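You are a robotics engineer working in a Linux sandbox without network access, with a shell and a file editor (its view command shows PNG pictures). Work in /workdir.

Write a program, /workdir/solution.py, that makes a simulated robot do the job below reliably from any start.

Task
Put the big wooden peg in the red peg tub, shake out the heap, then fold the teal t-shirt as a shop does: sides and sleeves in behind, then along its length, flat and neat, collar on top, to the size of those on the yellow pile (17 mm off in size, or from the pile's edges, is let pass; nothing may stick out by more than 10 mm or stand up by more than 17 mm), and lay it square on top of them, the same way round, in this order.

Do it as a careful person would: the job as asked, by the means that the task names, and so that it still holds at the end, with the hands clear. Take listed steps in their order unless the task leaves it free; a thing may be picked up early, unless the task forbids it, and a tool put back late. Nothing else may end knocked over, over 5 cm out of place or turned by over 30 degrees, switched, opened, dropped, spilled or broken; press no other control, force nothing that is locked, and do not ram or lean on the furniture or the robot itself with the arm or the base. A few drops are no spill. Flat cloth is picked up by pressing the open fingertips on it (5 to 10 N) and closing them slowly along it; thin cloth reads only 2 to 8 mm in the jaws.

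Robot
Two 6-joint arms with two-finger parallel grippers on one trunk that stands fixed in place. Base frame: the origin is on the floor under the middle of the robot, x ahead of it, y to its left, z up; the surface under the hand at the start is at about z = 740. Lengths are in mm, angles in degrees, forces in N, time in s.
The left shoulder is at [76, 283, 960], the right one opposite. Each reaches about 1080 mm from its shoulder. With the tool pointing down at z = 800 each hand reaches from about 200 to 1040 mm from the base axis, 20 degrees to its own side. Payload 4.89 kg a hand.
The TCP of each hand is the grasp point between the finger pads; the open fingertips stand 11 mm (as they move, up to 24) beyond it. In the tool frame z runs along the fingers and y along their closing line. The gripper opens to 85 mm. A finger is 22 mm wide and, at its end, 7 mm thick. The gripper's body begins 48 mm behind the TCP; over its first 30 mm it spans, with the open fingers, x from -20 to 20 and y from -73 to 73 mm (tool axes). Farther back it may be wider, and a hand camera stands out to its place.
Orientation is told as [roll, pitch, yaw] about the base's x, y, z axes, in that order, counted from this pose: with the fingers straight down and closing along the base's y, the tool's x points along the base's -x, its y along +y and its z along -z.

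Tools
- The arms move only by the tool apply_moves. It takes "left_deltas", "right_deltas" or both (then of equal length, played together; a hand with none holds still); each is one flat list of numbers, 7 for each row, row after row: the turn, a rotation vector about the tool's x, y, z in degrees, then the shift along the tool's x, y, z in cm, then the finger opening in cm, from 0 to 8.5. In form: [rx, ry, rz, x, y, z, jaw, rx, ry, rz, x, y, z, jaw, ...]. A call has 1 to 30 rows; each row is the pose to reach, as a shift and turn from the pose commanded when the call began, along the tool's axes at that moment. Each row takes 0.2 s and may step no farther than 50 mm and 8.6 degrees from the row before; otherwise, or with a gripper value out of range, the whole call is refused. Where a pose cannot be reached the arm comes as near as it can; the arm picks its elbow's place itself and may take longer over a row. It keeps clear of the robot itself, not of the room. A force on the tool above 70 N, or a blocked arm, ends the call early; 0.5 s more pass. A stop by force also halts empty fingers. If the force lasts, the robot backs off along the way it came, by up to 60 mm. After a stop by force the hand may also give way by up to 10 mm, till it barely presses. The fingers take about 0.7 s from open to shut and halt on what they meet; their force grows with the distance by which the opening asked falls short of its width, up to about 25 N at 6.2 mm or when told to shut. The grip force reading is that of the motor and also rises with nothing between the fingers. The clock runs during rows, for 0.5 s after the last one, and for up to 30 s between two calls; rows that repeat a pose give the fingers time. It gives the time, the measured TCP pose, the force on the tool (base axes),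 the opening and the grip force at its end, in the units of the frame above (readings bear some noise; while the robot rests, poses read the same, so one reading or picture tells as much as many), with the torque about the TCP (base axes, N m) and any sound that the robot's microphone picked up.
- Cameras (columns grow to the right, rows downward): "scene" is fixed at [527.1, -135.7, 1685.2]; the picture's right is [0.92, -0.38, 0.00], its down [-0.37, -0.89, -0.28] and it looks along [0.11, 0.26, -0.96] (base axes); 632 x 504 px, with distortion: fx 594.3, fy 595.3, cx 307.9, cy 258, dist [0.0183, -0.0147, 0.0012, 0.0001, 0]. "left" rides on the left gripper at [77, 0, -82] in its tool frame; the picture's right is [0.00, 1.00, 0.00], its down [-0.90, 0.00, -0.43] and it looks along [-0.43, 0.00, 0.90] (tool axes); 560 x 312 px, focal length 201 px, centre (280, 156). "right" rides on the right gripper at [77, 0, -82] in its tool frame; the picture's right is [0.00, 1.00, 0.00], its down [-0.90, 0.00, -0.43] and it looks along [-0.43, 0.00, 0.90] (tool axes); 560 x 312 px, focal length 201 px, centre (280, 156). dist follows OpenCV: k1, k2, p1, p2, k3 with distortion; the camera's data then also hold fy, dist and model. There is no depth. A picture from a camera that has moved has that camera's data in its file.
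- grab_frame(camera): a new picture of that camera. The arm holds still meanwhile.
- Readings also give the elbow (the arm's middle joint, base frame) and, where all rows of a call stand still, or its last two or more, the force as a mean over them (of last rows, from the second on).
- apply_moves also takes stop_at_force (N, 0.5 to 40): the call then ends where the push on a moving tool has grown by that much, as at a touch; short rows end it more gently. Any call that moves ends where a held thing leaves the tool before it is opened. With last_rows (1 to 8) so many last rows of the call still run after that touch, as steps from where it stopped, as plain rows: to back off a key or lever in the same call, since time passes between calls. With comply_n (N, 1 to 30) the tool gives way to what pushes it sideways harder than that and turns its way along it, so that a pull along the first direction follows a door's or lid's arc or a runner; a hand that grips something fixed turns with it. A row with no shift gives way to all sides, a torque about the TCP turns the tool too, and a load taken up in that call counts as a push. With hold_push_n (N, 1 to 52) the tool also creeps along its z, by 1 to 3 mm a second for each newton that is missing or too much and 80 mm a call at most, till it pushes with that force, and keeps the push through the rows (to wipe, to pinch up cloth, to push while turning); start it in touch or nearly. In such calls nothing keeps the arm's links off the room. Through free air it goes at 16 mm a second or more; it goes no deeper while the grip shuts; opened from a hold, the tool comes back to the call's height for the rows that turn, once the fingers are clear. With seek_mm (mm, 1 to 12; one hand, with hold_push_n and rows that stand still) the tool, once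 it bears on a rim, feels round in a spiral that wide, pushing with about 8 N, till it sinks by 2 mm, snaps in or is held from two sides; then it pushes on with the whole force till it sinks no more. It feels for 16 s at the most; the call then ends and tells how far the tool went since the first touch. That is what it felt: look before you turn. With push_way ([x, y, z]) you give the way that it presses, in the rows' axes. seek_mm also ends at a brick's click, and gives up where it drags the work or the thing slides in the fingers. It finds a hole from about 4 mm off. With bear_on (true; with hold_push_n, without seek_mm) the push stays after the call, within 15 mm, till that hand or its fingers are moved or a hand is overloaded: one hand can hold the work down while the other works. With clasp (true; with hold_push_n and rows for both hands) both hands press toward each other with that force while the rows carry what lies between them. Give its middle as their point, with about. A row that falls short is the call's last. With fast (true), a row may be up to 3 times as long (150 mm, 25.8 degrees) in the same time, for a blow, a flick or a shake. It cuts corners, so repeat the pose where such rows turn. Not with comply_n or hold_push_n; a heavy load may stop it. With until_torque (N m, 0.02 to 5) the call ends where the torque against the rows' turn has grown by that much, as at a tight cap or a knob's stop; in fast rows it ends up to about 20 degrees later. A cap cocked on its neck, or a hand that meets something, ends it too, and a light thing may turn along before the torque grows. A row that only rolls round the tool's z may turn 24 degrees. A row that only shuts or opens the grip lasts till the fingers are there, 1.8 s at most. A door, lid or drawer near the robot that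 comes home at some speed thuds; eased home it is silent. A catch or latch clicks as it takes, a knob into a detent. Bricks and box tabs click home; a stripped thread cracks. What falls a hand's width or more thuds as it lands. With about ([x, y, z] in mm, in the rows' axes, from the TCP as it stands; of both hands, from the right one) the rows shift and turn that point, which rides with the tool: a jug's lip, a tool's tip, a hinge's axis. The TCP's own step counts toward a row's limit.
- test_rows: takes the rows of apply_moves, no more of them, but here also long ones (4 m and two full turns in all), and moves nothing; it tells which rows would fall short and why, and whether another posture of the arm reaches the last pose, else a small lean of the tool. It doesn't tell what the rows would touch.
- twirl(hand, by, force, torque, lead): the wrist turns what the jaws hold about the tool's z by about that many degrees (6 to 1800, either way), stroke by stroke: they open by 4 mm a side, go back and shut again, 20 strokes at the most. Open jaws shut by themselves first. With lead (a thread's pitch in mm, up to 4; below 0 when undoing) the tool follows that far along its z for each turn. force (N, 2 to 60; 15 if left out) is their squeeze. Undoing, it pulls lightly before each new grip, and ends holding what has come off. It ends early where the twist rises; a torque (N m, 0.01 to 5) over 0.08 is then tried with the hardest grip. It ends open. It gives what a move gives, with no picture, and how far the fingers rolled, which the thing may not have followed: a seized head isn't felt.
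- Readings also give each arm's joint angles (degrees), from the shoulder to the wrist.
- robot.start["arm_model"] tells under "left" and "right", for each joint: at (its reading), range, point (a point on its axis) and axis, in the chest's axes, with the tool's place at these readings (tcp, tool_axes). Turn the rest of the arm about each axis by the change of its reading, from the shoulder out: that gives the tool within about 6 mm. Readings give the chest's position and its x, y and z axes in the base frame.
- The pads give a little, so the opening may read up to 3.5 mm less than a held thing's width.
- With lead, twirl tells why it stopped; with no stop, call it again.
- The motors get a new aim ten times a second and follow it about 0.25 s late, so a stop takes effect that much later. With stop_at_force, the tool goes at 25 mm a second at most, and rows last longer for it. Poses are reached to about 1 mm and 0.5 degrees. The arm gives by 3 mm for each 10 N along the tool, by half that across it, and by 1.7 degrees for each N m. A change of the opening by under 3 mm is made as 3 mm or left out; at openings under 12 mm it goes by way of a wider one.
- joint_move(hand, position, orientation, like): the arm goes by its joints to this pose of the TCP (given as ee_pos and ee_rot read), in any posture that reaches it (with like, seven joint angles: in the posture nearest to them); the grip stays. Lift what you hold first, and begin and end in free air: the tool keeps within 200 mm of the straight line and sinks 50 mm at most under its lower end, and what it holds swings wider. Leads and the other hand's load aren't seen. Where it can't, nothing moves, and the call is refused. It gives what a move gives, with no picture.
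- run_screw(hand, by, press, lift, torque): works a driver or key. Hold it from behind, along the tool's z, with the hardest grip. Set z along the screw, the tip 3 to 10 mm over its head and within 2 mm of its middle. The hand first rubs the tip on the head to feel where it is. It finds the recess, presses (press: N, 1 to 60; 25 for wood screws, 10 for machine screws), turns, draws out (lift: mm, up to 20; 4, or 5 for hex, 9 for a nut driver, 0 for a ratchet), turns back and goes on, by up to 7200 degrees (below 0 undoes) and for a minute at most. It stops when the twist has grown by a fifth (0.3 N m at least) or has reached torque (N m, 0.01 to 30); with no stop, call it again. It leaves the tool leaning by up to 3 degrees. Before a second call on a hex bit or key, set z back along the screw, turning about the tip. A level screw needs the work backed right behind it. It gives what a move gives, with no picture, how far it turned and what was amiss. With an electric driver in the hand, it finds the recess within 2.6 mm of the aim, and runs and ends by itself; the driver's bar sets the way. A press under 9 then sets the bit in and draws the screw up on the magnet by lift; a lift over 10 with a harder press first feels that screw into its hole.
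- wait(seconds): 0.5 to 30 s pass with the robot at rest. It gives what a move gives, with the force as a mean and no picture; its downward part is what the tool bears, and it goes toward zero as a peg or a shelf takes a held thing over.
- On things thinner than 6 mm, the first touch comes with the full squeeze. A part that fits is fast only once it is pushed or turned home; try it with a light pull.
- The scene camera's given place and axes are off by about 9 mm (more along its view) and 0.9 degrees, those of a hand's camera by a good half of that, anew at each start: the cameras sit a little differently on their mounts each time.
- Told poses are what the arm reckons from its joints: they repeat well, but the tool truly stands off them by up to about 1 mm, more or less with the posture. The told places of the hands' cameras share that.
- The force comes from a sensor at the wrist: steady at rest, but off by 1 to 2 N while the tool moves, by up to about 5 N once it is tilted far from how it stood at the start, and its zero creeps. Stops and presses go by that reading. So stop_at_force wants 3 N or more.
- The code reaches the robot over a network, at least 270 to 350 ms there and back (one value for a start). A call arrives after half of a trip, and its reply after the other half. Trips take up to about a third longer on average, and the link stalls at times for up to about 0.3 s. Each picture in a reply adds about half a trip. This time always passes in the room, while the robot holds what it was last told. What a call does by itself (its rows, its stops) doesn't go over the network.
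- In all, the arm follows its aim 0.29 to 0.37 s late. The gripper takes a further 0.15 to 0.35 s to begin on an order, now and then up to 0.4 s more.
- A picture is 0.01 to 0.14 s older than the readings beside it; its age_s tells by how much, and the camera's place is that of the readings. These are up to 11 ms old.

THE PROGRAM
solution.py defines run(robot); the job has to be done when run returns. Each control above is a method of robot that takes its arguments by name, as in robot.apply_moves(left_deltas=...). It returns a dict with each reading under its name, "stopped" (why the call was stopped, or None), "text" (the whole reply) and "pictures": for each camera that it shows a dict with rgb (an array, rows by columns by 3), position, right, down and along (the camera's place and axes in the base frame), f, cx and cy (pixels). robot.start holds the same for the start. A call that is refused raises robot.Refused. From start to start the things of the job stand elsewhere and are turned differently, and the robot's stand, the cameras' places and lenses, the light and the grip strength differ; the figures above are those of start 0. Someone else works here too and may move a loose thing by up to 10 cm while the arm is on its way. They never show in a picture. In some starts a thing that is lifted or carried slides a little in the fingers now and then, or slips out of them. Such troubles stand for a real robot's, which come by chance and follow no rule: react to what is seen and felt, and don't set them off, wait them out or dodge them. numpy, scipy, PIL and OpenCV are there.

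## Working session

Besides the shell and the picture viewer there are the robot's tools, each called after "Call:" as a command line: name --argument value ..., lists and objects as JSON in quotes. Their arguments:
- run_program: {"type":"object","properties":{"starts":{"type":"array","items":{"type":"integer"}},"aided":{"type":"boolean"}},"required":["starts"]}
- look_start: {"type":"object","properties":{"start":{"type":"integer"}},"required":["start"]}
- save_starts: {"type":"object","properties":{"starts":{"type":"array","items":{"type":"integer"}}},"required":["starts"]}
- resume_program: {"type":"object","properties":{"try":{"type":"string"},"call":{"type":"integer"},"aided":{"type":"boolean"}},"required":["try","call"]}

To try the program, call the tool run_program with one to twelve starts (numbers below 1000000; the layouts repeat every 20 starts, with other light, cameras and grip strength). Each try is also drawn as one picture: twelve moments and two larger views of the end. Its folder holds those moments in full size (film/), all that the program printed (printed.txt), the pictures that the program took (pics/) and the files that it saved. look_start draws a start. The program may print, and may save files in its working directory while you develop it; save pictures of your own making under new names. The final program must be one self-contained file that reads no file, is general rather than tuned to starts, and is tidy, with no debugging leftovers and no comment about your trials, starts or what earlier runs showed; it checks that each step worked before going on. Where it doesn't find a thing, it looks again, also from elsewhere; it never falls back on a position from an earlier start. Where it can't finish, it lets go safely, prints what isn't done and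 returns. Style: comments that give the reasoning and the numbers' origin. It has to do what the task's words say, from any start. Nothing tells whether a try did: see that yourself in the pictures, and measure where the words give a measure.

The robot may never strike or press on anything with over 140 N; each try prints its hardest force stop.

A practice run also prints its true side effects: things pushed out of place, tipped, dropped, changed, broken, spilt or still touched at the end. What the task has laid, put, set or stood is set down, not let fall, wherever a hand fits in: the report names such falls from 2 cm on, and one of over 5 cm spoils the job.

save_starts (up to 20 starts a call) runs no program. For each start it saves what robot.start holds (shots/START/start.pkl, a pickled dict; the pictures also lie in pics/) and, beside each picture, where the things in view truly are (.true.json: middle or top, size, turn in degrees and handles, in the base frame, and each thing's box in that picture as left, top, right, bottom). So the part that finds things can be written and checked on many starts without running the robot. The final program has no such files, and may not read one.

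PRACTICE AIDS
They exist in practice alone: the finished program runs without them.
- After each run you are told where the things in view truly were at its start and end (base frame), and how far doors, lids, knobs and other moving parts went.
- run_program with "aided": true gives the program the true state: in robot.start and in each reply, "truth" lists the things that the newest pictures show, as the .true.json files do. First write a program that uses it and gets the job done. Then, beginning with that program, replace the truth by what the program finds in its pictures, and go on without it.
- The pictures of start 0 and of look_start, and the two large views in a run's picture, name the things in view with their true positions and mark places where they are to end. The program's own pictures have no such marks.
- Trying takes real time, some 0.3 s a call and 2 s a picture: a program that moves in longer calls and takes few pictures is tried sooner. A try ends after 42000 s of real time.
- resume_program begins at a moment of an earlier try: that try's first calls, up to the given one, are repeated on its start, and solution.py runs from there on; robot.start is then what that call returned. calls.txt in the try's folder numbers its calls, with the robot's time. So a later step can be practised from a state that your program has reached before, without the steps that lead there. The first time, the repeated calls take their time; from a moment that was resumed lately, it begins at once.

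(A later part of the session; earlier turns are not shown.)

```bash
cd /workdir; ls; wc -l dev/*.py; cat dev/build.sh; cat dev/variant.py; cat dev/devtools.py
```

```text
dev
pics
runs
shots
solution.py
start0
v
    22 dev/a.py
     6 dev/asheet.py
   107 dev/base.py
   137 dev/camera.py
   121 dev/cloth.py
   316 dev/core.py
    57 dev/devtools.py
   120 dev/dry.py
    15 dev/dry5.py
    17 dev/dry6.py
    27 dev/e1.py
    51 dev/e2.py
    54 dev/e3.py
   136 dev/e5.py
   166 dev/e6.py
    34 dev/e7.py
    34 dev/fake.py
   155 dev/find.py
    31 dev/hm.py
    25 dev/hs.py
   676 dev/job.py
     3 dev/known.py
    52 dev/lib0.py
    19 dev/maps.py
    22 dev/montage.py
    31 dev/off.py
     3 dev/sheet.py
    13 dev/t_bias.py
     9 dev/t_cal.py
    21 dev/t_cloth.py
    10 dev/t_col.py
    25 dev/t_find.py
    14 dev/t_heap.py
    17 dev/t_ik.py
    32 dev/t_plan.py
    15 dev/t_reach.py
    20 dev/t_room.py
     7 dev/t_st.py
    16 dev/t_sun.py
    22 dev/t_tub.py
    13 dev/t_two.py
     4 dev/variant.py
  2675 total
#!/bin/bash
cd /workdir; cat dev/core.py dev/camera.py dev/find.py dev/cloth.py dev/job.py dev/devtools.py dev/variant.py > solution.py
def variant(job):
    global FIRST,RELEASE,PHI,HOLD
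    n=layout(job); PHI,HOLD=((45,50),(62,53),(80,56))[n%3]; RELEASE=n//3%2; FIRST=(('right','left'),('left','right'))[n%2]
    log('layout',n,'PHI',PHI,'RELEASE',RELEASE,FIRST)


import time, json
T0=time.time(); DEV={'stage':'survey','n':0,'truth':{}}
ROUNDS,FOLDINGS,LOWER,SIDE_IN,SLACK,CROSS_IN,BITE,DIP=4,1,385,-4,60,7,26,9
FIRST,RELEASE,PHI,HOLD,LEAN,DRAG=('right','left'),0,62,52,42,25
def log(*a):
    with np.printoptions(precision=1,suppress=True,linewidth=200):
        with open('log.txt','a') as f: print(*a,file=f)
def say(job,tag):
    a=job.arms; r=a.reply
    log('   ',tag,'t',r['t'],'w%.0f'%(time.time()-T0),*[f"| {h[0]} {np.round(a.pose[h].tip).astype(int).tolist()} y{a.pose[h].yaw:.0f} l{np.round(a.pose[h].lean).astype(int).tolist()} F{r[h+'_wrist_force']} gap {r[h+'_finger_gap']}" for h in HANDS],'clr %.0f'%arm_clearance(a.pose))
def stage(job,name):
    DEV['stage']=name; log('==',name,job.arms.reply['t'])
def keep(job,hand,data):
    DEV['n']+=1; name='%02d_%s_%s'%(DEV['n'],DEV['stage'],hand)
    cv2.imwrite(name+'.png',data['rgb'][:,:,::-1])
    d={k:(v.tolist() if hasattr(v,'tolist') else v) for k,v in data.items() if k!='rgb'}
    d.update(mount=job.mount.get(hand,np.zeros(6)).tolist(),jaw=job.arms.gap(hand) if hand in HANDS else 0,tee=DEV['truth'].get('teal t-shirt'))
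    json.dump(d,open(name+'.json','w'))
def tee():
    t=DEV['truth'].get('teal t-shirt')
    return t and {k:t[k] for k in ('own_corners','neck','top_z','lies_open','corners')}
def show(job,cloth):
    cv2.imwrite('map%02d_%s.png'%(DEV['n'],DEV['stage']),np.clip(cloth.rgb[::-1,::-1,::-1]*1.15,0,255).astype(np.uint8))
    log('look',DEV['n'],'area',cloth.area,cloth.area and cloth.whole,tee())
def profile(cloth,shirt):
    L=cloth.end(shirt,0)
    log('profile',shirt.centre,round(bearing(shirt.axis),1),'ends',[round(cloth.end(shirt,v)) for v in (60,0,-60)],*[[round(cloth.edge(shirt,s,u-15,u+15)[1]) for u in range(45,int(L),30)] for s in (1,-1)])
def peek(job,tag):
    DEV['stage']=tag
    for h in HANDS: job.picture(h)
def relief(job,frame,tag,us):
    old=DEV['stage']; DEV['stage']=tag; hand='left' if frame.centre[1]>0 else 'right'
    for u in us: job.look_down(hand,frame.place(u,0),290,-SIDE[hand]*90)
    DEV['stage']=old
def verdict(job,cloth,tag):
    show(job,cloth); p=job.pile
    if not cloth.area: return
    q=p.local(cloth.points); back=replace(p,axis=-p.axis)
    res=dict(far=[round(cloth.end(p,v)) for v in (52,0,-52)],near=[round(cloth.end(back,v)) for v in (-60,0,60)],left=[round(cloth.edge(p,1,u-15,u+15)[1]) for u in range(-90,91,30)],right=[round(cloth.edge(p,-1,u-15,u+15)[1]) for u in range(-90,91,30)],top=(tee() or {}).get('top_z'))
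    log(tag,res); print(*[str(v).replace(' ','') for v in res.values()])
    return res
def final(job,cloth):
    verdict(job,cloth,'FINAL'); extra(job,cloth)
def extra(job,cloth): pass
PILES=[[703,-410],[683,-363],[555,-330],[557,-484],[785,-275],[725,-249],[536,-334],[673,-409],[634,-281],[676,-263],[638,-216],[581,-279],[575,-373],[610,-442],[630,-255],[722,-347],[637,-271],[673,-226],[690,-202],[755,-327]]
def layout(job): return int(np.argmin(np.linalg.norm(np.array(PILES)-job.pile.centre,axis=1)))
def begin(job):
    r=job.robot; grab=r.grab_frame
    class Spy:
        start,Refused=r.start,r.Refused
        def grab_frame(s,**k):
            out=grab(**k); DEV['truth']={t['name']:t for t in out.get('truth') or []}; return out
    job.robot=Spy()
    survey=job.survey; job.survey=lambda:(survey(),variant(job))
def variant(job): pass
```

```bash
cd /workdir; sed -n 1,420p dev/job.py
```

```text
# ---------------------------------------------------------------- the job

@dataclass(frozen=True)
class Grip:
    """Where cloth is pinched: the inner finger stays at spot, the outer one comes in from outward."""
    spot: np.ndarray
    outward: np.ndarray
    jaw: float
    near: float                              # the yaw to keep near to
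    turn: float = 0.0                        # how far the hand will turn with the cloth
    step: float = 0.0                        # how much higher the inner finger rests than the outer one
    most: float = 135.0                      # the largest yaw, either way


@dataclass(frozen=True)
class Span:
    """Both hands holding one edge of the cloth; facing is square to it, with the left hand on the left."""
    middle: np.ndarray
    facing: float
    half: float
    yaw: dict                                # of each hand, counted from facing

    @classmethod
    def of(cls, poses, facing=0.0):
        across = (poses["left"].tip - poses["right"].tip)[:2]
        facing += wrap(bearing(across) - 90 - facing)
        return cls((poses["left"].tip + poses["right"].tip)[:2] / 2, facing, np.linalg.norm(across) / 2,
                   {hand: pose.yaw - facing for hand, pose in poses.items()})

    def poses(self, middle, z, facing=None, lean=0.0):
        facing = self.facing if facing is None else facing
        return keep_apart({hand: Pose(at(middle + left_of(heading(facing)) * SIDE[hand] * self.half, z),
                                      float(np.clip(facing + self.yaw[hand], -140, 140)), heading(facing) * lean, 0.0)
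                           for hand in HANDS})


def closing(pose, outward, jaw):
    """A pinching pose shut to that opening, moved so that its inner finger stays in place."""
    jaw = min(jaw, pose.jaw)
    return pose.but(tip=pose.tip - at(outward * (pose.jaw - max(jaw, 4)) / 2, 0), jaw=jaw)


def arc(starts, ends):
    """Legs that take pinched cloth over to the end poses.

    An arc 0.7 as high as a half circle leaves the flap slack, so that the rest is not dragged.
    """
    ways = {hand: np.linalg.norm((end.tip - starts[hand].tip)[:2]) for hand, end in ends.items()}
    return [{hand: starts[hand].toward(end, t).but(
        tip=starts[hand].toward(end, (1 - math.cos(math.pi * t)) / 2).tip + vec(0, 0, 0.35 * ways[hand] * math.sin(math.pi * t)),
        jaw=0.0) for hand, end in ends.items()} for t in np.linspace(0, 1, 1 + max(7, round(max(ways.values()) / 20)))[1:]]


# Poses of the left hand (x, y, height over the table, yaw, lean); the right hand mirrors them.
# The first four turn the cameras widely, which their calibration needs.
SURVEY = [(600, 330, 300, 80, (0, -10)), (560, 260, 360, 0, (-10, 0)),
          (620, 200, 210, -45, (-15, 10)), (620, 200, 320, -90, (0, 0))]
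OTHER_VIEWS = [(560, 160, 380, 0, (-10, 0)), (520, 420, 300, 0, (-10, 0)), (760, 260, 380, 0, (5, 0))]
CLOTH_IN_JAWS = 0.4                          # cloth reads 1 to 8 mm, empty jaws 0


class Job:
    def __init__(self, robot):
        self.robot, self.arms = robot, Arms(robot)
        self.mount = {hand: np.zeros(6) for hand in HANDS}
        self.table = 740.0                   # as told; felt before it matters
        self.edge = self.tub = self.pile = self.peg = self.heap = self.bench = None

    # ------------------------------------------------------------ looking and feeling

    def picture(self, hand):
        data = self.robot.grab_frame(camera=hand)["pictures"][hand]
        keep(self, hand, data)  # DEV
        return Picture.of(data, self.arms.gap(hand)).corrected(self.mount[hand])

    def overview(self, x, y, height, yaw, lean):
        self.arms.travel({hand: Pose(vec(x, SIDE[hand] * y, self.table + height), SIDE[hand] * yaw,
                                     vec(lean[0], SIDE[hand] * lean[1])) for hand in HANDS})
        return [self.picture(hand) for hand in HANDS]

    def search(self, name, find, pictures=()):
        """What find makes of the pictures, or else of new ones from elsewhere."""
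        for view in (None, *OTHER_VIEWS):
            found = find(self.overview(*view) if view else pictures) if view or pictures else None
            if found is not None:
                return found
        raise Failed(f"the {name} is nowhere to be seen")

    def whole_table(self, height, step=3.0):
        return Grid(self.edge.place(300, 0), (290, 720), self.table + height, step, self.edge.axis)

    def aside(self, hand, spot):
        """Where a hand waits while the other one works at spot."""
        y = SIDE[hand] * max(SIDE[hand] * spot[1] + 400, 150)
        return Pose(vec(520, y, self.table + 230), float(np.clip(self.arms.pose[hand].yaw, -90, 90)))

    def look_down(self, hand, spot, height, yaw):
        """A picture from straight above spot. Leaning back by 12 degrees puts the fingers out of its way."""
        pose = Pose(np.zeros(3), yaw, -12 * heading(yaw))
        pose = pose.but(tip=at(spot, self.table + height) - pose.axes @ (CAMERA_ON_TOOL - vec(0, 0, TIP)))
        self.arms.travel({hand: pose, OTHER[hand]: self.aside(OTHER[hand], spot)})
        return [self.picture(hand)]

    def feel_height(self, hand, spot, above):
        """The height of the surface at spot, felt with shut fingers from a height that is surely above it."""
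        pose = Pose(at(spot, above), self.arms.pose[hand].yaw, jaw=0.0)
        self.arms.travel({hand: pose.shifted(0, 0, 50), OTHER[hand]: self.aside(OTHER[hand], spot)}, {hand: pose})
        self.arms.move({hand: pose.shifted(0, 0, -75)}, step=5, stop_at_force=4)
        touched, height = self.arms.reply["stopped"], self.arms.pose[hand].tip[2]
        self.arms.move({hand: pose.shifted(0, 0, 50)})
        if not touched:
            raise Failed("nothing is felt where a surface was seen")
        return height

    def survey(self):
        """Calibrates the hand cameras, finds all things and feels the table's and the pile's height."""
        shots = [(hand, Picture.of(self.robot.start["pictures"][hand], self.arms.gap(hand))) for hand in HANDS]
        for view in SURVEY:
            shots += zip(HANDS, self.overview(*view))
        self.mount = calibrate(shots, self.table)
        pictures = [picture.corrected(self.mount[hand]) for hand, picture in shots]
        self.edge = find_front_edge(pictures, self.table)
        self.tub = self.search("tub", self.tub_in, pictures)
        self.pile = self.search("yellow pile", self.pile_in, pictures)
        self.peg = self.search("peg", self.peg_in, pictures)
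        self.heap = self.search("teal shirt", self.shirt_in, pictures)
        spots = np.array([at(self.edge.place(u, v), 0) for u in range(50, 201, 25) for v in range(0, 351, 25)])
        room = np.min([box.distance(spots) for box in (self.tub, self.pile, self.peg, self.heap)], axis=0)
        self.table = self.feel_height("left", spots[np.argmax(room)], self.table + 35)
        # Folded cloth has hollows, so the higher of two places counts.
        self.pile = replace(self.pile, top=max(self.feel_height("right", self.pile.place(u, u), self.table + 80) for u in (-35, 35)))
        self.measure_pile()
        log("survey", self.table, self.edge, self.tub, self.pile, self.peg)  # DEV

    def tub_in(self, pictures):
        return find_box(pictures, self.whole_table(30), is_red, 4000)

    def pile_in(self, pictures):
        return find_box(pictures, self.whole_table(40), is_yellow, 15000)

    def shirt_in(self, pictures):
        return find_box(pictures, self.whole_table(20), is_teal, 8000)

    def peg_in(self, pictures, near=None):
        grid = self.whole_table(PEG_HEIGHT, 2.0) if near is None else Grid(near, (170, 170), self.table + PEG_HEIGHT, 1.5)
        score, peg = find_peg(pictures, grid, range(0, 360, 6))
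        return peg if score > 0.46 else None          # a peg scores 0.53 to 0.76, anything else under 0.39

    def measure_pile(self):
        """Looks closely at the top shirt of the pile; its outline is widest 10 mm under its top."""
        top = self.pile.top
        for _ in range(3):
            pictures = self.look_down("right", self.pile.centre, 360, wrist_yaw(bearing(self.pile.axis) + 90, 90))
            seen = find_box(pictures, Grid(self.pile.centre, (280, 280), top - 10, 1.0), is_yellow, 15000)
            seen = seen or self.search("yellow pile", self.pile_in)
            centred = np.linalg.norm(seen.centre - self.pile.centre) < 20
            self.pile = replace(seen, top=top)
            if centred:
                self.pile = collar_end(pictures, self.pile)
                return
        raise Failed("the yellow pile cannot be made out")

    # ------------------------------------------------------------ the peg

    def look_at_tub(self, hand):
        """Measures the tub's rim, 40 mm high; tells whether something wooden lies in it."""
        for _ in range(3):
            yaw = wrist_yaw(bearing(self.tub.axis), self.arms.pose[hand].yaw)
            pictures = self.look_down(hand, self.tub.centre, 270, yaw)
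            seen = find_box(pictures, Grid(self.tub.centre, (220, 220), self.table + 38, 1.0), is_red, 4000)
            seen = seen or self.search("tub", self.tub_in)
            centred = np.linalg.norm(seen.centre - self.tub.centre) < 20
            self.tub = replace(seen, top=self.table + 40)
            if centred:
                inside = Grid(seen.centre, (seen.length / 2 - 8, seen.width / 2 - 8), self.table + 25, 1.0, seen.axis)
                wood = largest_patch(is_wood(top_view(pictures, inside)[0])).sum()
                log("in tub", wood, self.tub)  # DEV
                return wood > PEG_LENGTH * PEG_WIDTH / 3
        raise Failed("the tub cannot be made out")

    def take_peg(self, hand):
        """Grips the peg across its middle; tells whether the hand has it."""
        yaw = wrist_yaw(bearing(self.peg.axis), self.arms.pose[hand].yaw)
        peg = self.peg_in(self.look_down(hand, self.peg.centre, 240, yaw), self.peg.centre)
        self.peg = peg or self.search("peg", self.peg_in)
        if peg is None:
            return False
        # A last look from just above, for the peg may have been moved while the hand came.
        grip = Pose(at(peg.centre, self.table + 2), wrist_yaw(bearing(peg.axis), yaw), jaw=50.0)
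        self.arms.move({hand: grip.shifted(0, 0, 55)})
        again = self.peg_in([self.picture(hand)], peg.centre)
        if again is None or np.linalg.norm(again.centre - peg.centre) > 8 or abs(again.axis @ peg.axis) < 0.98:
            self.peg = again or peg
            self.arms.move({hand: grip.shifted(0, 0, 130)})
            return False
        self.arms.move({hand: grip.shifted(0, 0, PEG_HEIGHT + 6)})
        self.arms.move({hand: grip}, step=6, stop_at_force=5)
        if self.arms.pose[hand].tip[2] < self.table + 7:
            self.arms.move({hand: grip.but(jaw=0.0)})
            if abs(self.arms.gap(hand) - PEG_WIDTH) < 6:
                return True
        self.arms.move({hand: grip.shifted(0, 0, 10)}, {hand: grip.shifted(0, 0, 130)})
        return False

    def set_peg_down(self, hand):
        """Carries the peg low over the rim and lowers it till it bears on the tub's floor."""
        for _ in range(3):
            yaw = wrist_yaw(bearing(self.tub.axis), self.arms.pose[hand].yaw)
            here, over = self.arms.pose[hand], Pose(at(self.tub.centre, self.tub.top + 22), yaw, jaw=0.0)
            self.arms.move({hand: here.but(tip=at(here.tip, over.tip[2]))}, {hand: over})
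            if self.arms.gap(hand) < 6:
                break
            self.arms.move({hand: over.but(tip=at(over.tip, self.table))}, step=6, stop_at_force=4)
            if self.arms.pose[hand].tip[2] < self.table + 25:
                break
            # Stopped on the rim: the tub is no longer where it was seen.
            self.arms.move({hand: over.shifted(*(55 * heading(yaw)), 70).but(lean=-12 * heading(yaw))})
            seen = find_box([self.picture(hand)], Grid(self.tub.centre, (220, 220), self.table + 38, 1.0), is_red, 4000)
            self.tub = replace(seen or self.tub, top=self.tub.top)
        else:
            raise Failed("the peg does not go into the tub")
        opened = self.arms.pose[hand].but(jaw=PEG_WIDTH + 12)
        self.arms.move({hand: opened})
        self.arms.move({hand: opened.but(tip=at(opened.tip, self.table + 130))})

    def peg_to_tub(self):
        hand = "left" if self.tub.centre[1] + self.peg.centre[1] > 0 else "right"
        self.look_at_tub(hand)
        for _ in range(7):
            if any(self.take_peg(hand) for _ in range(3)):
                self.set_peg_down(hand)
                if self.look_at_tub(hand):
                    return
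        raise Failed("the peg is not in the tub")

    # ------------------------------------------------------------ handling cloth

    @property
    def obstacles(self):
        """The tub, the pile and the board under it, which shows up to 32 mm all round and is 10 mm thick."""
        board = replace(self.pile, length=self.pile.length + 60, width=self.pile.width + 60, top=self.table + 10)
        return [self.tub, replace(self.pile, length=self.pile.length + 12, width=self.pile.width + 12), board]

    def choose_bench(self):
        """The frame in which the shirt is to lie, collar near: with room round its sleeves, and in reach."""
        outline = ((20, 140), (60, 200), (108, 235), (170, 195), (230, 165), (300, 165), (370, 165), (435, 165))
        spots = np.array([(u, share * v) for u, v in outline for share in np.linspace(-1, 1, 7)])
        best = (-np.inf, None)
        for u, v in product(range(16, 200, 10), range(-300, 301, 5)):
            bench = Box(self.edge.place(u, v), self.edge.axis)
            points = np.c_[bench.place(spots[:, :1], spots[:, 1:]), np.full(len(spots), self.table + 5)]
            tub, pile, board = (box.distance(points).min() for box in self.obstacles)
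            # Arms reach the hem well up to x = 890 and have room at the collar from x = 430 on.
            score = (min(tub - 15, pile - 15, board, 55) - 0.5 * max(bench.centre[0] + SHIRT_LENGTH - 890, 0)
                     - 0.1 * max(430 - bench.centre[0], 0) - 0.03 * abs(bench.centre[1]))
            best = max(best, (score, bench), key=lambda entry: entry[0])
        self.bench = best[1]
        log("bench", self.bench, best[0])  # DEV

    def look_at_shirt(self, spot, height=400, thick=6):
        """The shirt's outline, seen by both hands from its two sides. Thick is how high its edges are."""
        for attempt in range(4):
            spot = vec(np.clip(spot[0], 470, 780), np.clip(spot[1], -300, 300))
            self.arms.travel({hand: Pose(at(spot + vec(0, SIDE[hand] * 125), self.table + height - 106), -SIDE[hand] * 90)
                              for hand in HANDS})
            cloth = Cloth([self.picture(hand) for hand in HANDS], Grid(spot, (400, 340), self.table + thick / 2, 1.5))
            show(self, cloth)  # DEV
            if cloth.area and cloth.whole:
                return cloth
            spot = cloth.middle if cloth.area else self.search("teal shirt", self.shirt_in).centre
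            height = min(height + 70, 520)
        raise Failed("the shirt cannot be seen whole")

    def is_clear(self, hand, pose):
        """Whether the arm can take a pose and rise from it, with only the fingertips near the table."""
        points = hand_points(pose)
        return bool(points[4:, 2].min() > self.table + 10 and all(box.distance(points).min() > 1 for box in self.obstacles)
                    and arm_links(hand, pose) and arm_links(hand, pose.shifted(0, 0, 40)))

    def grip_poses(self, hand, grip, turns):
        """Poses for a grip as (cost, pose, outward), cheapest first.

        Both fingertips must bear on the cloth, so the hand leans only square to its closing line.
        """
        options = []
        for turn, lean in product(turns, range(-44, 45, 4)):
            outward = heading(bearing(grip.outward) + turn)
            pose = Pose(at(grip.spot + outward * grip.jaw / 2, self.table + 2 + 11 * math.sin(math.radians(abs(lean)))),
                        wrist_yaw(bearing(outward) - 90, grip.near, grip.turn, grip.most),
                        left_of(outward) * lean - outward * math.degrees(grip.step / (grip.jaw + 7)), grip.jaw)
            if self.is_clear(hand, pose):
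                options.append((abs(lean) + 1.5 * abs(turn), pose, outward))
        return sorted(options, key=lambda option: option[0])

    def plan_pinch(self, grips, turns=(0, 10, -10, 20, -20, 30, -30, 45, -45)):
        """The cheapest poses for the grips that keep the arms apart, as hand -> (pose, outward); or None."""
        choices = sorted(product(*(self.grip_poses(hand, grip, turns) for hand, grip in grips.items())),
                         key=lambda choice: sum(option[0] ** 2 for option in choice))
        for choice in choices[:3000]:
            plan = {hand: option[1:] for hand, option in zip(grips, choice)}
            if len(plan) == 1 or all(
                    arm_clearance({hand: closing(*plan[hand], jaw) for hand in HANDS}) > ARM_GAP for jaw in (85.0, 0.0)):
                return plan
        return None

    def pinch(self, plan, above=70, clear_of=None):
        """Presses the open fingers on the cloth with 7 N and shuts them along it; tells whether all hands hold it.

        If only one hand pinches, the other waits clear of the place where it will go.
        """
        if plan is None:
            raise Mishap("the hands cannot get at the cloth")
        poses = {hand: pose for hand, (pose, _) in plan.items()}
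        idle = {hand: self.aside(hand, clear_of) for hand in HANDS if hand not in plan}
        # Where one arm passes over the other, it has to come down later.
        hovers = [{hand: within_reach(hand, pose.shifted(0, 0, above + extra)) for (hand, pose), extra in zip(poses.items(), extras)}
                  for extras in ((0, 0), (50, -25), (-25, 50))]
        hover = max(hovers, key=lambda hover: min(arm_clearance({**idle, **hover}), ARM_GAP))
        self.arms.travel({**idle, **hover}, {hand: pose.shifted(0, 0, 6) for hand, pose in poses.items()})
        if all(np.linalg.norm(self.arms.pose[hand].tip - pose.tip) < 16 for hand, pose in poses.items()):
            rows = {}
            for hand, (pose, outward) in plan.items():
                jaws = [pose.jaw] * 2 + list(np.arange(pose.jaw - 8, 11, -8)) + [0.0] * 2
                rows[hand] = [closing(pose, outward, jaw) for jaw in jaws]
            self.arms.play(rows, hold_push_n=7)
            say(self, "pinched")  # DEV
            if all(CLOTH_IN_JAWS < self.arms.gap(hand) < 16 for hand in plan):
                return True
        self.let_go(plan, vec(0, 0))
        return False

    def carry(self, *legs, **options):
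        """Moves with cloth in the hands, and checks that it stays there."""
        self.arms.move(*legs, **options)
        say(self, "carried")  # DEV
        for hand, goal in legs[-1].items():
            if self.arms.gap(hand) < CLOTH_IN_JAWS:
                raise Mishap("the cloth slipped out of a hand")
            if not options.get("stop_at_force") and np.linalg.norm(self.arms.pose[hand].tip - goal.tip) > 35:
                raise Mishap("an arm was held up")

    def let_go(self, hands, wipe, jaw=30.0, rise=3.0):
        """Opens the fingers a little, strokes the end that they held flat along wipe, and lifts them."""
        opened = {hand: self.arms.pose[hand].but(jaw=jaw) for hand in hands}
        self.arms.move(opened)
        legs = [{hand: pose.shifted(*(share * wipe), height) for hand, pose in opened.items()}
                for share, height in ((1, rise), (1.3, 45), (1.3, 90))]
        self.arms.move(*(path_apart(legs, opened) if len(opened) == 2 else legs), step=23)

    def stretch(self, facing, most, step):
        """Draws the hands apart till the edge between them is taut, and eases it again."""
        span, poses = Span.of(self.arms.pose, facing), dict(self.arms.pose)
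        across = left_of(heading(span.facing))
        self.carry({hand: pose.shifted(*(across * SIDE[hand] * max(most / 2 - span.half, 1)), 0) for hand, pose in poses.items()},
                   step=step, stop_at_force=4)
        span = Span.of(self.arms.pose, facing)
        log("taut at", round(2 * span.half))  # DEV
        return replace(span, half=span.half - step)

    def shake(self, span, middle, low, high):
        """Shakes the hanging shirt twice, up and down; each turning point is given twice, as fast rows cut corners."""
        down, up = (span.poses(middle, self.table + height) for height in (low, high))
        self.carry(down, up, up, down, down, up, up, down, down, step=140, turn=24, fast=True)

    def put_down(self):
        """Lays whatever cloth the hands still hold on the table, and frees them."""
        holding = [hand for hand in HANDS if self.arms.pose[hand].jaw == 0 and self.arms.gap(hand) > CLOTH_IN_JAWS]
        if holding and max(self.arms.pose[hand].tip[2] for hand in holding) > self.table + 110:
            height = max(self.arms.pose[hand].tip[2] for hand in holding)
            for u, z in ((60, max(height, self.table + 200)), (330, self.table + 20)):
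                spot = self.bench.place(u, 0)
                if len(holding) == 2:
                    self.arms.move(Span.of(self.arms.pose).poses(spot, z, 0.0))
                else:
                    hand, = holding
                    self.arms.travel({hand: Pose(at(spot, z), self.arms.pose[hand].yaw, jaw=0.0),
                                      OTHER[hand]: self.aside(OTHER[hand], spot)})
        low = [hand for hand in HANDS if self.arms.pose[hand].tip[2] < self.table + 140]
        if low:
            self.let_go(low, vec(0, 0))

    # ------------------------------------------------------------ shaking out

    def spread_by_corners(self, pairs, skip):
        """Shakes the shirt by two far corners, the sleeves if it can, and lays it out from right to left.

        That bares the hem. Lying crosswise, it then needs just a quarter turn, whichever face is up.
        """
        plans = []
        for pair in pairs:
            left, right = sorted(pair, key=lambda corner: -corner[0] @ heading(70))
            turn = wrap(-bearing(left[0] - right[0]))
            plan = self.plan_pinch({hand: Grip(place - 21 * outward, outward, 34, -SIDE[hand] * 45, turn)
                                    for hand, (place, outward, _) in zip(HANDS, (left, right))},
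                                   turns=(0, 20, -20, 45, -45))
            plans += [plan] if plan else []
            if len(plans) > skip:
                break
        if not self.pinch(plans[-1] if plans else None, above=140):
            return
        span = Span.of(self.arms.pose, -45.0)
        # The hem, 330 mm under the sleeves, is to land wholly on the table and within 1000 mm of the left shoulder.
        x = max(self.edge.centre[0] + 170, 640)
        landing = vec(x, max(self.bench.centre[1] - 160, SHOULDER[1] - math.sqrt(1000 ** 2 - (x + SLEEVE_SPAN / 2 - SHOULDER[0]) ** 2)))
        aloft = vec(630, landing[1])
        self.carry({hand: pose.shifted(0, 0, 130) for hand, pose in self.arms.pose.items()},
                   *[span.poses(span.middle + share * (aloft - span.middle), self.table + 180 + 200 * share,
                                span.facing + share * (-90 - span.facing)) for share in (0.33, 0.67, 1.0)])
        span = self.stretch(-90.0, SLEEVE_SPAN + 30, 5.0)
        self.shake(span, aloft, 370, 480)
        self.carry(*[span.poses(landing + vec(0, y), self.table + height)
                     for y, height in ((0, 360), (0, 310), (90, 213), (190, 117), (290, 20))])
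        self.let_go(HANDS, vec(0, 0), jaw=50.0)

    def plan_hem(self, hem, face_up):
        """A pinch at both ends of the hem, if the wrists can turn the shirt's face away from the robot from there."""
        facing = bearing(hem.axis if face_up else -hem.axis)
        across = left_of(heading(facing))
```

```bash
cd /workdir; sed -n 420,680p dev/job.py
```

```text
        across = left_of(heading(facing))
        grips = {hand: Grip(hem.centre + across * SIDE[hand] * (hem.width / 2 - 15) + 20 * hem.axis, -hem.axis, 32,
                            facing - SIDE[hand] * 90, -facing) for hand in HANDS}
        return self.plan_pinch(grips) if abs(facing) < 125 else None

    def spread_by_hem(self, plan, hem, face_up):
        """Shakes the shirt by its hem and draws it up over the table's edge, which smooths it: face down, collar near."""
        if not self.pinch(plan):
            return
        span = Span.of(self.arms.pose, bearing(hem.axis if face_up else -hem.axis))
        square, middle = bearing(self.bench.axis), self.edge.local(self.bench.centre)[1]
        place = lambda u: self.edge.place(u, middle)
        lifted = hem.place(90, 0)
        brush = not face_up
        self.carry(span.poses(lifted, self.table + 190),
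                   *[span.poses(lifted + share * (place(200 if brush else 20) - lifted), self.table + 380 + 85 * share,
                                span.facing + share * (square - span.facing)) for share in np.linspace(0, 1, 5)])
        span = self.stretch(square, BODY_WIDTH + 10, 2.5)
        if brush:
            self.carry(*[span.poses(place(u), self.table + height, square)
                         for u, height in ((200, 400), (90, 250), (-50, 190), (-50, 300), (10, 460))])
        self.shake(span, place(10), 460, 550)
        # The collar's tips trail the fingers by 402 mm.
        end = self.edge.local(self.bench.centre)[0] + 402
        self.carry(*[span.poses(place(u), self.table + height, square)
                     for u, height in ((-60, 460), (-60, 140), (40, 60), (end - 60, 35), (end, 10))])
        self.let_go(HANDS, 35 * self.bench.axis, rise=0.0)

    def shake_out(self, spot):
        """Shakes the shirt till it lies flat and face down on the bench; gives its outline and frame."""
        blind, to_collar = 0, vec(0, 0)
        for _ in range(ROUNDS):
            stage(self, "spread")  # DEV
            cloth = self.look_at_shirt(spot)
            hem = cloth.hem(to_collar)
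            shirt = hem and cloth.flat_shirt(hem)
            if shirt and shirt.axis @ self.bench.axis > 0.97 and np.linalg.norm(shirt.centre - self.bench.centre) < 70:
                return cloth, shirt
            log("hem", hem, "print", cloth.print_area)  # DEV
            plan = hem and self.plan_hem(hem, cloth.face_up)
            try:
                if plan:
                    self.spread_by_hem(plan, hem, cloth.face_up)
                    to_collar = -self.bench.axis
                else:
                    self.spread_by_corners(cloth.corner_pairs(hem), blind % 3)
                    blind, to_collar = blind + 1, vec(0, 1)
            except Mishap as mishap:
                log("MISHAP", mishap)  # DEV
                self.put_down()
            spot = self.bench.place(200, 0)
        raise Failed("the shirt does not come to lie flat")

    # ------------------------------------------------------------ folding

    def plan_fold(self, grips, goals, lean):
        """A pinch with both hands and the way over to the goals, as (cost, pinch, legs); the cost is infinite if there is none.

        The hands roll over with the cloth by lean, as far as the arms have room for that.
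        """
        plan = self.plan_pinch(grips)
        if plan is None:
            return np.inf, None, None
        starts = {hand: closing(*plan[hand], 0.0) for hand in HANDS}
        legs = path_apart(arc(starts, {hand: pose.but(tip=goals[hand], lean=lean) for hand, pose in starts.items()}), starts)
        if min(map(arm_clearance, legs)) < ARM_GAP - 4 or not all(self.is_clear(*end) for end in legs[-1].items()):
            return np.inf, None, None
        cost = sum(pose.lean @ pose.lean + 3 * wrap(bearing(outward) - bearing(grips[hand].outward)) ** 2
                   + np.sum((legs[-1][hand].lean - lean) ** 2) for hand, (pose, outward) in plan.items())
        return cost, plan, legs

    def side_spot(self, cloth, shirt, side, start, end, bite=24):
        """Where to pinch the outermost cloth between two values of u, as (u, distance from the middle line)."""
        v = cloth.edge(shirt, side, start, end)[1] - bite
        along = np.arange(start, end + 1, 2.0)
        return np.mean(along[cloth.covers(shirt.place(along[:, None], side * v))]), v

    def fold_side(self, cloth, shirt, side, half):
        """Folds a side in with both hands, at the sleeve and near the hem, so that it turns over in one piece.

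        Where the arms have no room for that, they take the sleeve farther in and the side farther from the hem.
        """
        outward = side * left_of(shirt.axis)
        best = (np.inf, None, None)
        for extra, bite, u in ((0, 24, LOWER), (1500, 24, LOWER - 30), (2500, 50, LOWER), (4000, 50, LOWER - 30), (7000, 70, LOWER - 45)):
            for far in HANDS if best[0] > extra else ():
                spots = {far: self.side_spot(cloth, shirt, side, u - 10, u + 10),
                         OTHER[far]: self.side_spot(cloth, shirt, side, 45, 185, bite)}
                cost, plan, legs = self.plan_fold(
                    {hand: Grip(shirt.place(u, side * v), outward, 36, 0.0) for hand, (u, v) in spots.items()},
                    {hand: at(shirt.place(u, side * (2 * half - v)), self.table + (16 if hand == far else 22))
                     for hand, (u, v) in spots.items()}, 30 * outward)
                best = min(best, (cost + extra, plan, legs), key=lambda entry: entry[0])
        _, plan, legs = best
        log("fold side", side, np.round(best[0]), round(half), plan and [(h[0], np.round(shirt.local(p.tip)), round(p.yaw), np.round(p.lean), np.round(legs[-1][h].lean)) for h, (p, _) in plan.items()])  # DEV
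        if plan and self.pinch(plan):
            self.carry(*legs)
            self.let_go(HANDS, -14 * outward, jaw=26.0, rise=18.0)

    def fold_in(self, cloth, shirt, hand, start, end, half):
        """Folds the outermost cloth between two values of u in with one hand, about a line that far from the middle."""
        side = SIDE[hand]
        outward = side * left_of(shirt.axis)
        u, v = self.side_spot(cloth, shirt, side, start, end)
        plan = self.plan_pinch({hand: Grip(shirt.place(u, side * v), outward, 36, 0.0)},
                               turns=(0, 15, -15, 30, -30, 50, -50, 80, -80))
        if self.pinch(plan, clear_of=shirt.centre):
            log("fold in", hand, round(u), round(v), round(2 * half - v))  # DEV
            goal = at(shirt.place(u, side * (2 * half - v)), self.table + (16 if u > 200 else 22))
            self.carry(*arc(self.arms.pose, {hand: self.arms.pose[hand].but(tip=goal, lean=30 * outward)}))
            self.let_go([hand], -14 * outward, jaw=26.0, rise=18.0)

    def look_again(self, shirt):
        """The partly folded shirt's outline, and its frame moved along with the collar."""
        cloth = self.look_at_shirt(shirt.place(215, 0), 380, 18)
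        neck = cloth.neck(shirt)
        shirt = shirt if neck is None or np.linalg.norm(neck - shirt.centre) > 15 else replace(shirt, centre=neck)
        profile(cloth, shirt)  # DEV
        return cloth, shirt

    def fold_sides(self, cloth, shirt):
        """Folds the sides and sleeves onto the back; gives the strip's outline and frame."""
        half = self.pile.width / 2 - SIDE_IN
        stage(self, "sides")  # DEV
        for hand in FIRST:
            self.fold_side(cloth, shirt, SIDE[hand], half)
            cloth, shirt = self.look_again(shirt)
            for start, end in ((45, 185), (LOWER - 10, LOWER + 10)) * 2:
                if cloth.edge(shirt, SIDE[hand], start, end)[1] > half + 35:
                    self.fold_in(cloth, shirt, hand, start, end, half)
                    cloth, shirt = self.look_again(shirt)
            # The second side makes up for what the first one is off.
            folded = cloth.sides(shirt, range(50, 211, 20))[HANDS.index(hand)].mean()
            half += np.clip(half - 2 - folded, -10, 10)
        if max(cloth.edge(shirt, side, 0, 500)[1] for side in (1, -1)) > self.pile.width / 2 + SLACK:
            raise Mishap("the sides do not stay folded")
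        return cloth, cloth.centred(shirt, 50, 400)

    def fold_across(self, cloth, strip):
        """Folds the hem onto the shoulders; gives the packet's outline and frame."""
        stage(self, "across")  # DEV
        length = self.pile.length - CROSS_IN
        for bite in (24, 32, 32):
            left, right = cloth.sides(strip, [cloth.end(strip, 0) - 35])[:, 0]
            grips, goals = {}, {}
            for hand in HANDS:
                v = SIDE[hand] * np.clip((left + right) / 2 - 24, 52, 70)
                u = cloth.end(strip, (left - right) / 2 + v) - bite
                grips[hand] = Grip(strip.place(u, (left - right) / 2 + v), strip.axis, bite + 12, -SIDE[hand] * 90)
                # The fold's round takes up 20 mm of cloth.
                goals[hand] = at(strip.place(2 * length - u + 20, v), self.table + 26)
            if self.pinch(self.plan_pinch(grips)):
                break
            cloth = self.look_at_shirt(strip.place(215, 0), 380, 18)
        else:
            raise Mishap("the hem cannot be pinched")
        ends = {hand: pose.but(tip=goals[hand], lean=40 * strip.axis) for hand, pose in self.arms.pose.items()}
        self.carry(*path_apart(arc(self.arms.pose, ends), self.arms.pose))
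        self.let_go(HANDS, -32 * strip.axis)
        cloth = self.look_at_shirt(strip.place(115, 0), 380, 24)
        profile(cloth, strip)  # DEV
        packet = replace(cloth.centred(strip, 50, length - 20), length=cloth.end(strip, 0))
        relief(self, strip, "packet", (20, 100, 180))  # DEV
        return cloth, packet

    def lay_on_pile(self, cloth, packet):
        """Takes the packet by its shoulders, turns it face up in the air and draws it onto the pile from the near edge.

        Held from its sides, all layers keep their lengths and the collar stays free.
        """
        stage(self, "pile")  # DEV
        grips = {hand: Grip(packet.place(HOLD, SIDE[hand] * (edge - BITE)), heading(bearing(packet.axis) + SIDE[hand] * (180 - PHI)),
                            (BITE + 13 + 11 * math.cos(math.radians(PHI))) / math.sin(math.radians(PHI)), -SIDE[hand] * (90 + PHI), step=DIP, most=190)
                 for hand, edge in zip(HANDS, cloth.sides(packet, [HOLD])[:, 0])}
        plan = self.plan_pinch(grips, turns=(0, 10, -10))
        if not self.pinch(plan, above=90):
            raise Mishap("the shoulders cannot be pinched")
        pile, held = self.pile, dict(self.arms.pose)
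        hang = packet.length - HOLD + 10

        def poses(frame, u, z, roll):
            """Both hands at u in a frame, with the packet turned over by that share of half a turn."""
            result = {}
            for hand, pose in held.items():
                slant = -SIDE[hand] * (pose.yaw - bearing(packet.axis)) - 90
                way = heading(bearing(frame.axis) - SIDE[hand] * (slant + roll * (180 - 2 * slant)))
                result[hand] = Pose(at(frame.place(u, packet.local(pose.tip)[1] + 2 * SIDE[hand]), z),
                                    bearing(frame.axis) - SIDE[hand] * (90 + slant * (1 - 2 * roll)), min(20 + 80 * roll, LEAN) * way, 0.0)
            return result

        end = packet.length / 2 - HOLD
        near = end - hang - DRAG
        self.carry(*path_apart([poses(packet, HOLD + 30, self.table + 70, 0.15),
                                poses(packet, HOLD + 95, self.table + hang - 20, 0.4),
                                poses(packet, HOLD + 115, pile.top + hang + 25, 0.5),
                                poses(pile, near, pile.top + hang + 25, 0.5)], held), step=28)
        peek(self, "hang")  # DEV
        self.carry(*path_apart([poses(pile, near, pile.top + hang - 5, 0.5),
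                                poses(pile, near + 0.45 * hang, pile.top + 0.62 * hang, 0.75),
                                poses(pile, end - DRAG - 15, pile.top + 42, 0.95),
                                poses(pile, end, pile.top + 20, 1.0)], self.arms.pose), step=20)
        peek(self, "laid")  # DEV
        opened = {hand: pose.but(jaw=30.0) for hand, pose in self.arms.pose.items()}
        self.arms.move(opened)
        peek(self, "open")  # DEV
        self.arms.move(*[{hand: pose.shifted(*(out * SIDE[hand] * left_of(pile.axis)), up) for hand, pose in opened.items()}
                         for out, up in (((45, 0), (60, 40), (60, 110)), ((40, 35), (55, 110)))[RELEASE]], step=20)

    def look_at_packet(self):
        """The packet on the pile, each corner seen from nearly straight above."""
        pile = self.pile
        yaw = wrist_yaw(bearing(pile.axis) + 90, 90)
        pictures = [self.look_down("right", pile.place(u, v), pile.top - self.table + 320, yaw)[0]
                    for u, v in ((-90, -60), (90, -60), (90, 60), (-90, 60))]
        return Cloth(pictures, Grid(pile.centre, (200, 180), pile.top + 14, 1.0, pile.axis))

    def check_on_pile(self):
        stage(self, "check")  # DEV
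        cloth = self.look_at_packet()
        final(self, cloth)  # DEV

    def fold_and_stack(self):
        self.choose_bench()
        spot = self.heap.centre
        for _ in range(FOLDINGS):
            try:
                cloth, shirt = self.shake_out(spot)
                cloth, shirt = self.fold_sides(cloth, shirt)
                packet = self.fold_across(cloth, shirt)
                self.measure_pile()
                self.lay_on_pile(*packet)
                self.check_on_pile()
                return
            except Mishap as mishap:
                log("MISHAP", mishap)  # DEV
                trouble = mishap
                self.put_down()
                spot = self.bench.place(200, 0)
        raise Failed(str(trouble))

    def withdraw(self):
        self.put_down()
        self.arms.travel({hand: Pose(vec(480, SIDE[hand] * 330, self.table + 320), self.arms.pose[hand].yaw) for hand in HANDS})


def run(robot):
    job = Job(robot)
    begin(job)  # DEV
    undone = ["put the peg in the tub", "fold the shirt and lay it on the pile"]
    try:
        job.survey()
        for step in (job.peg_to_tub, job.fold_and_stack):
            step()
            undone.pop(0)
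    except (Failed, robot.Refused) as trouble:
        print(f"Not done: {'; '.join(undone)} ({trouble}).")
    job.withdraw()
```

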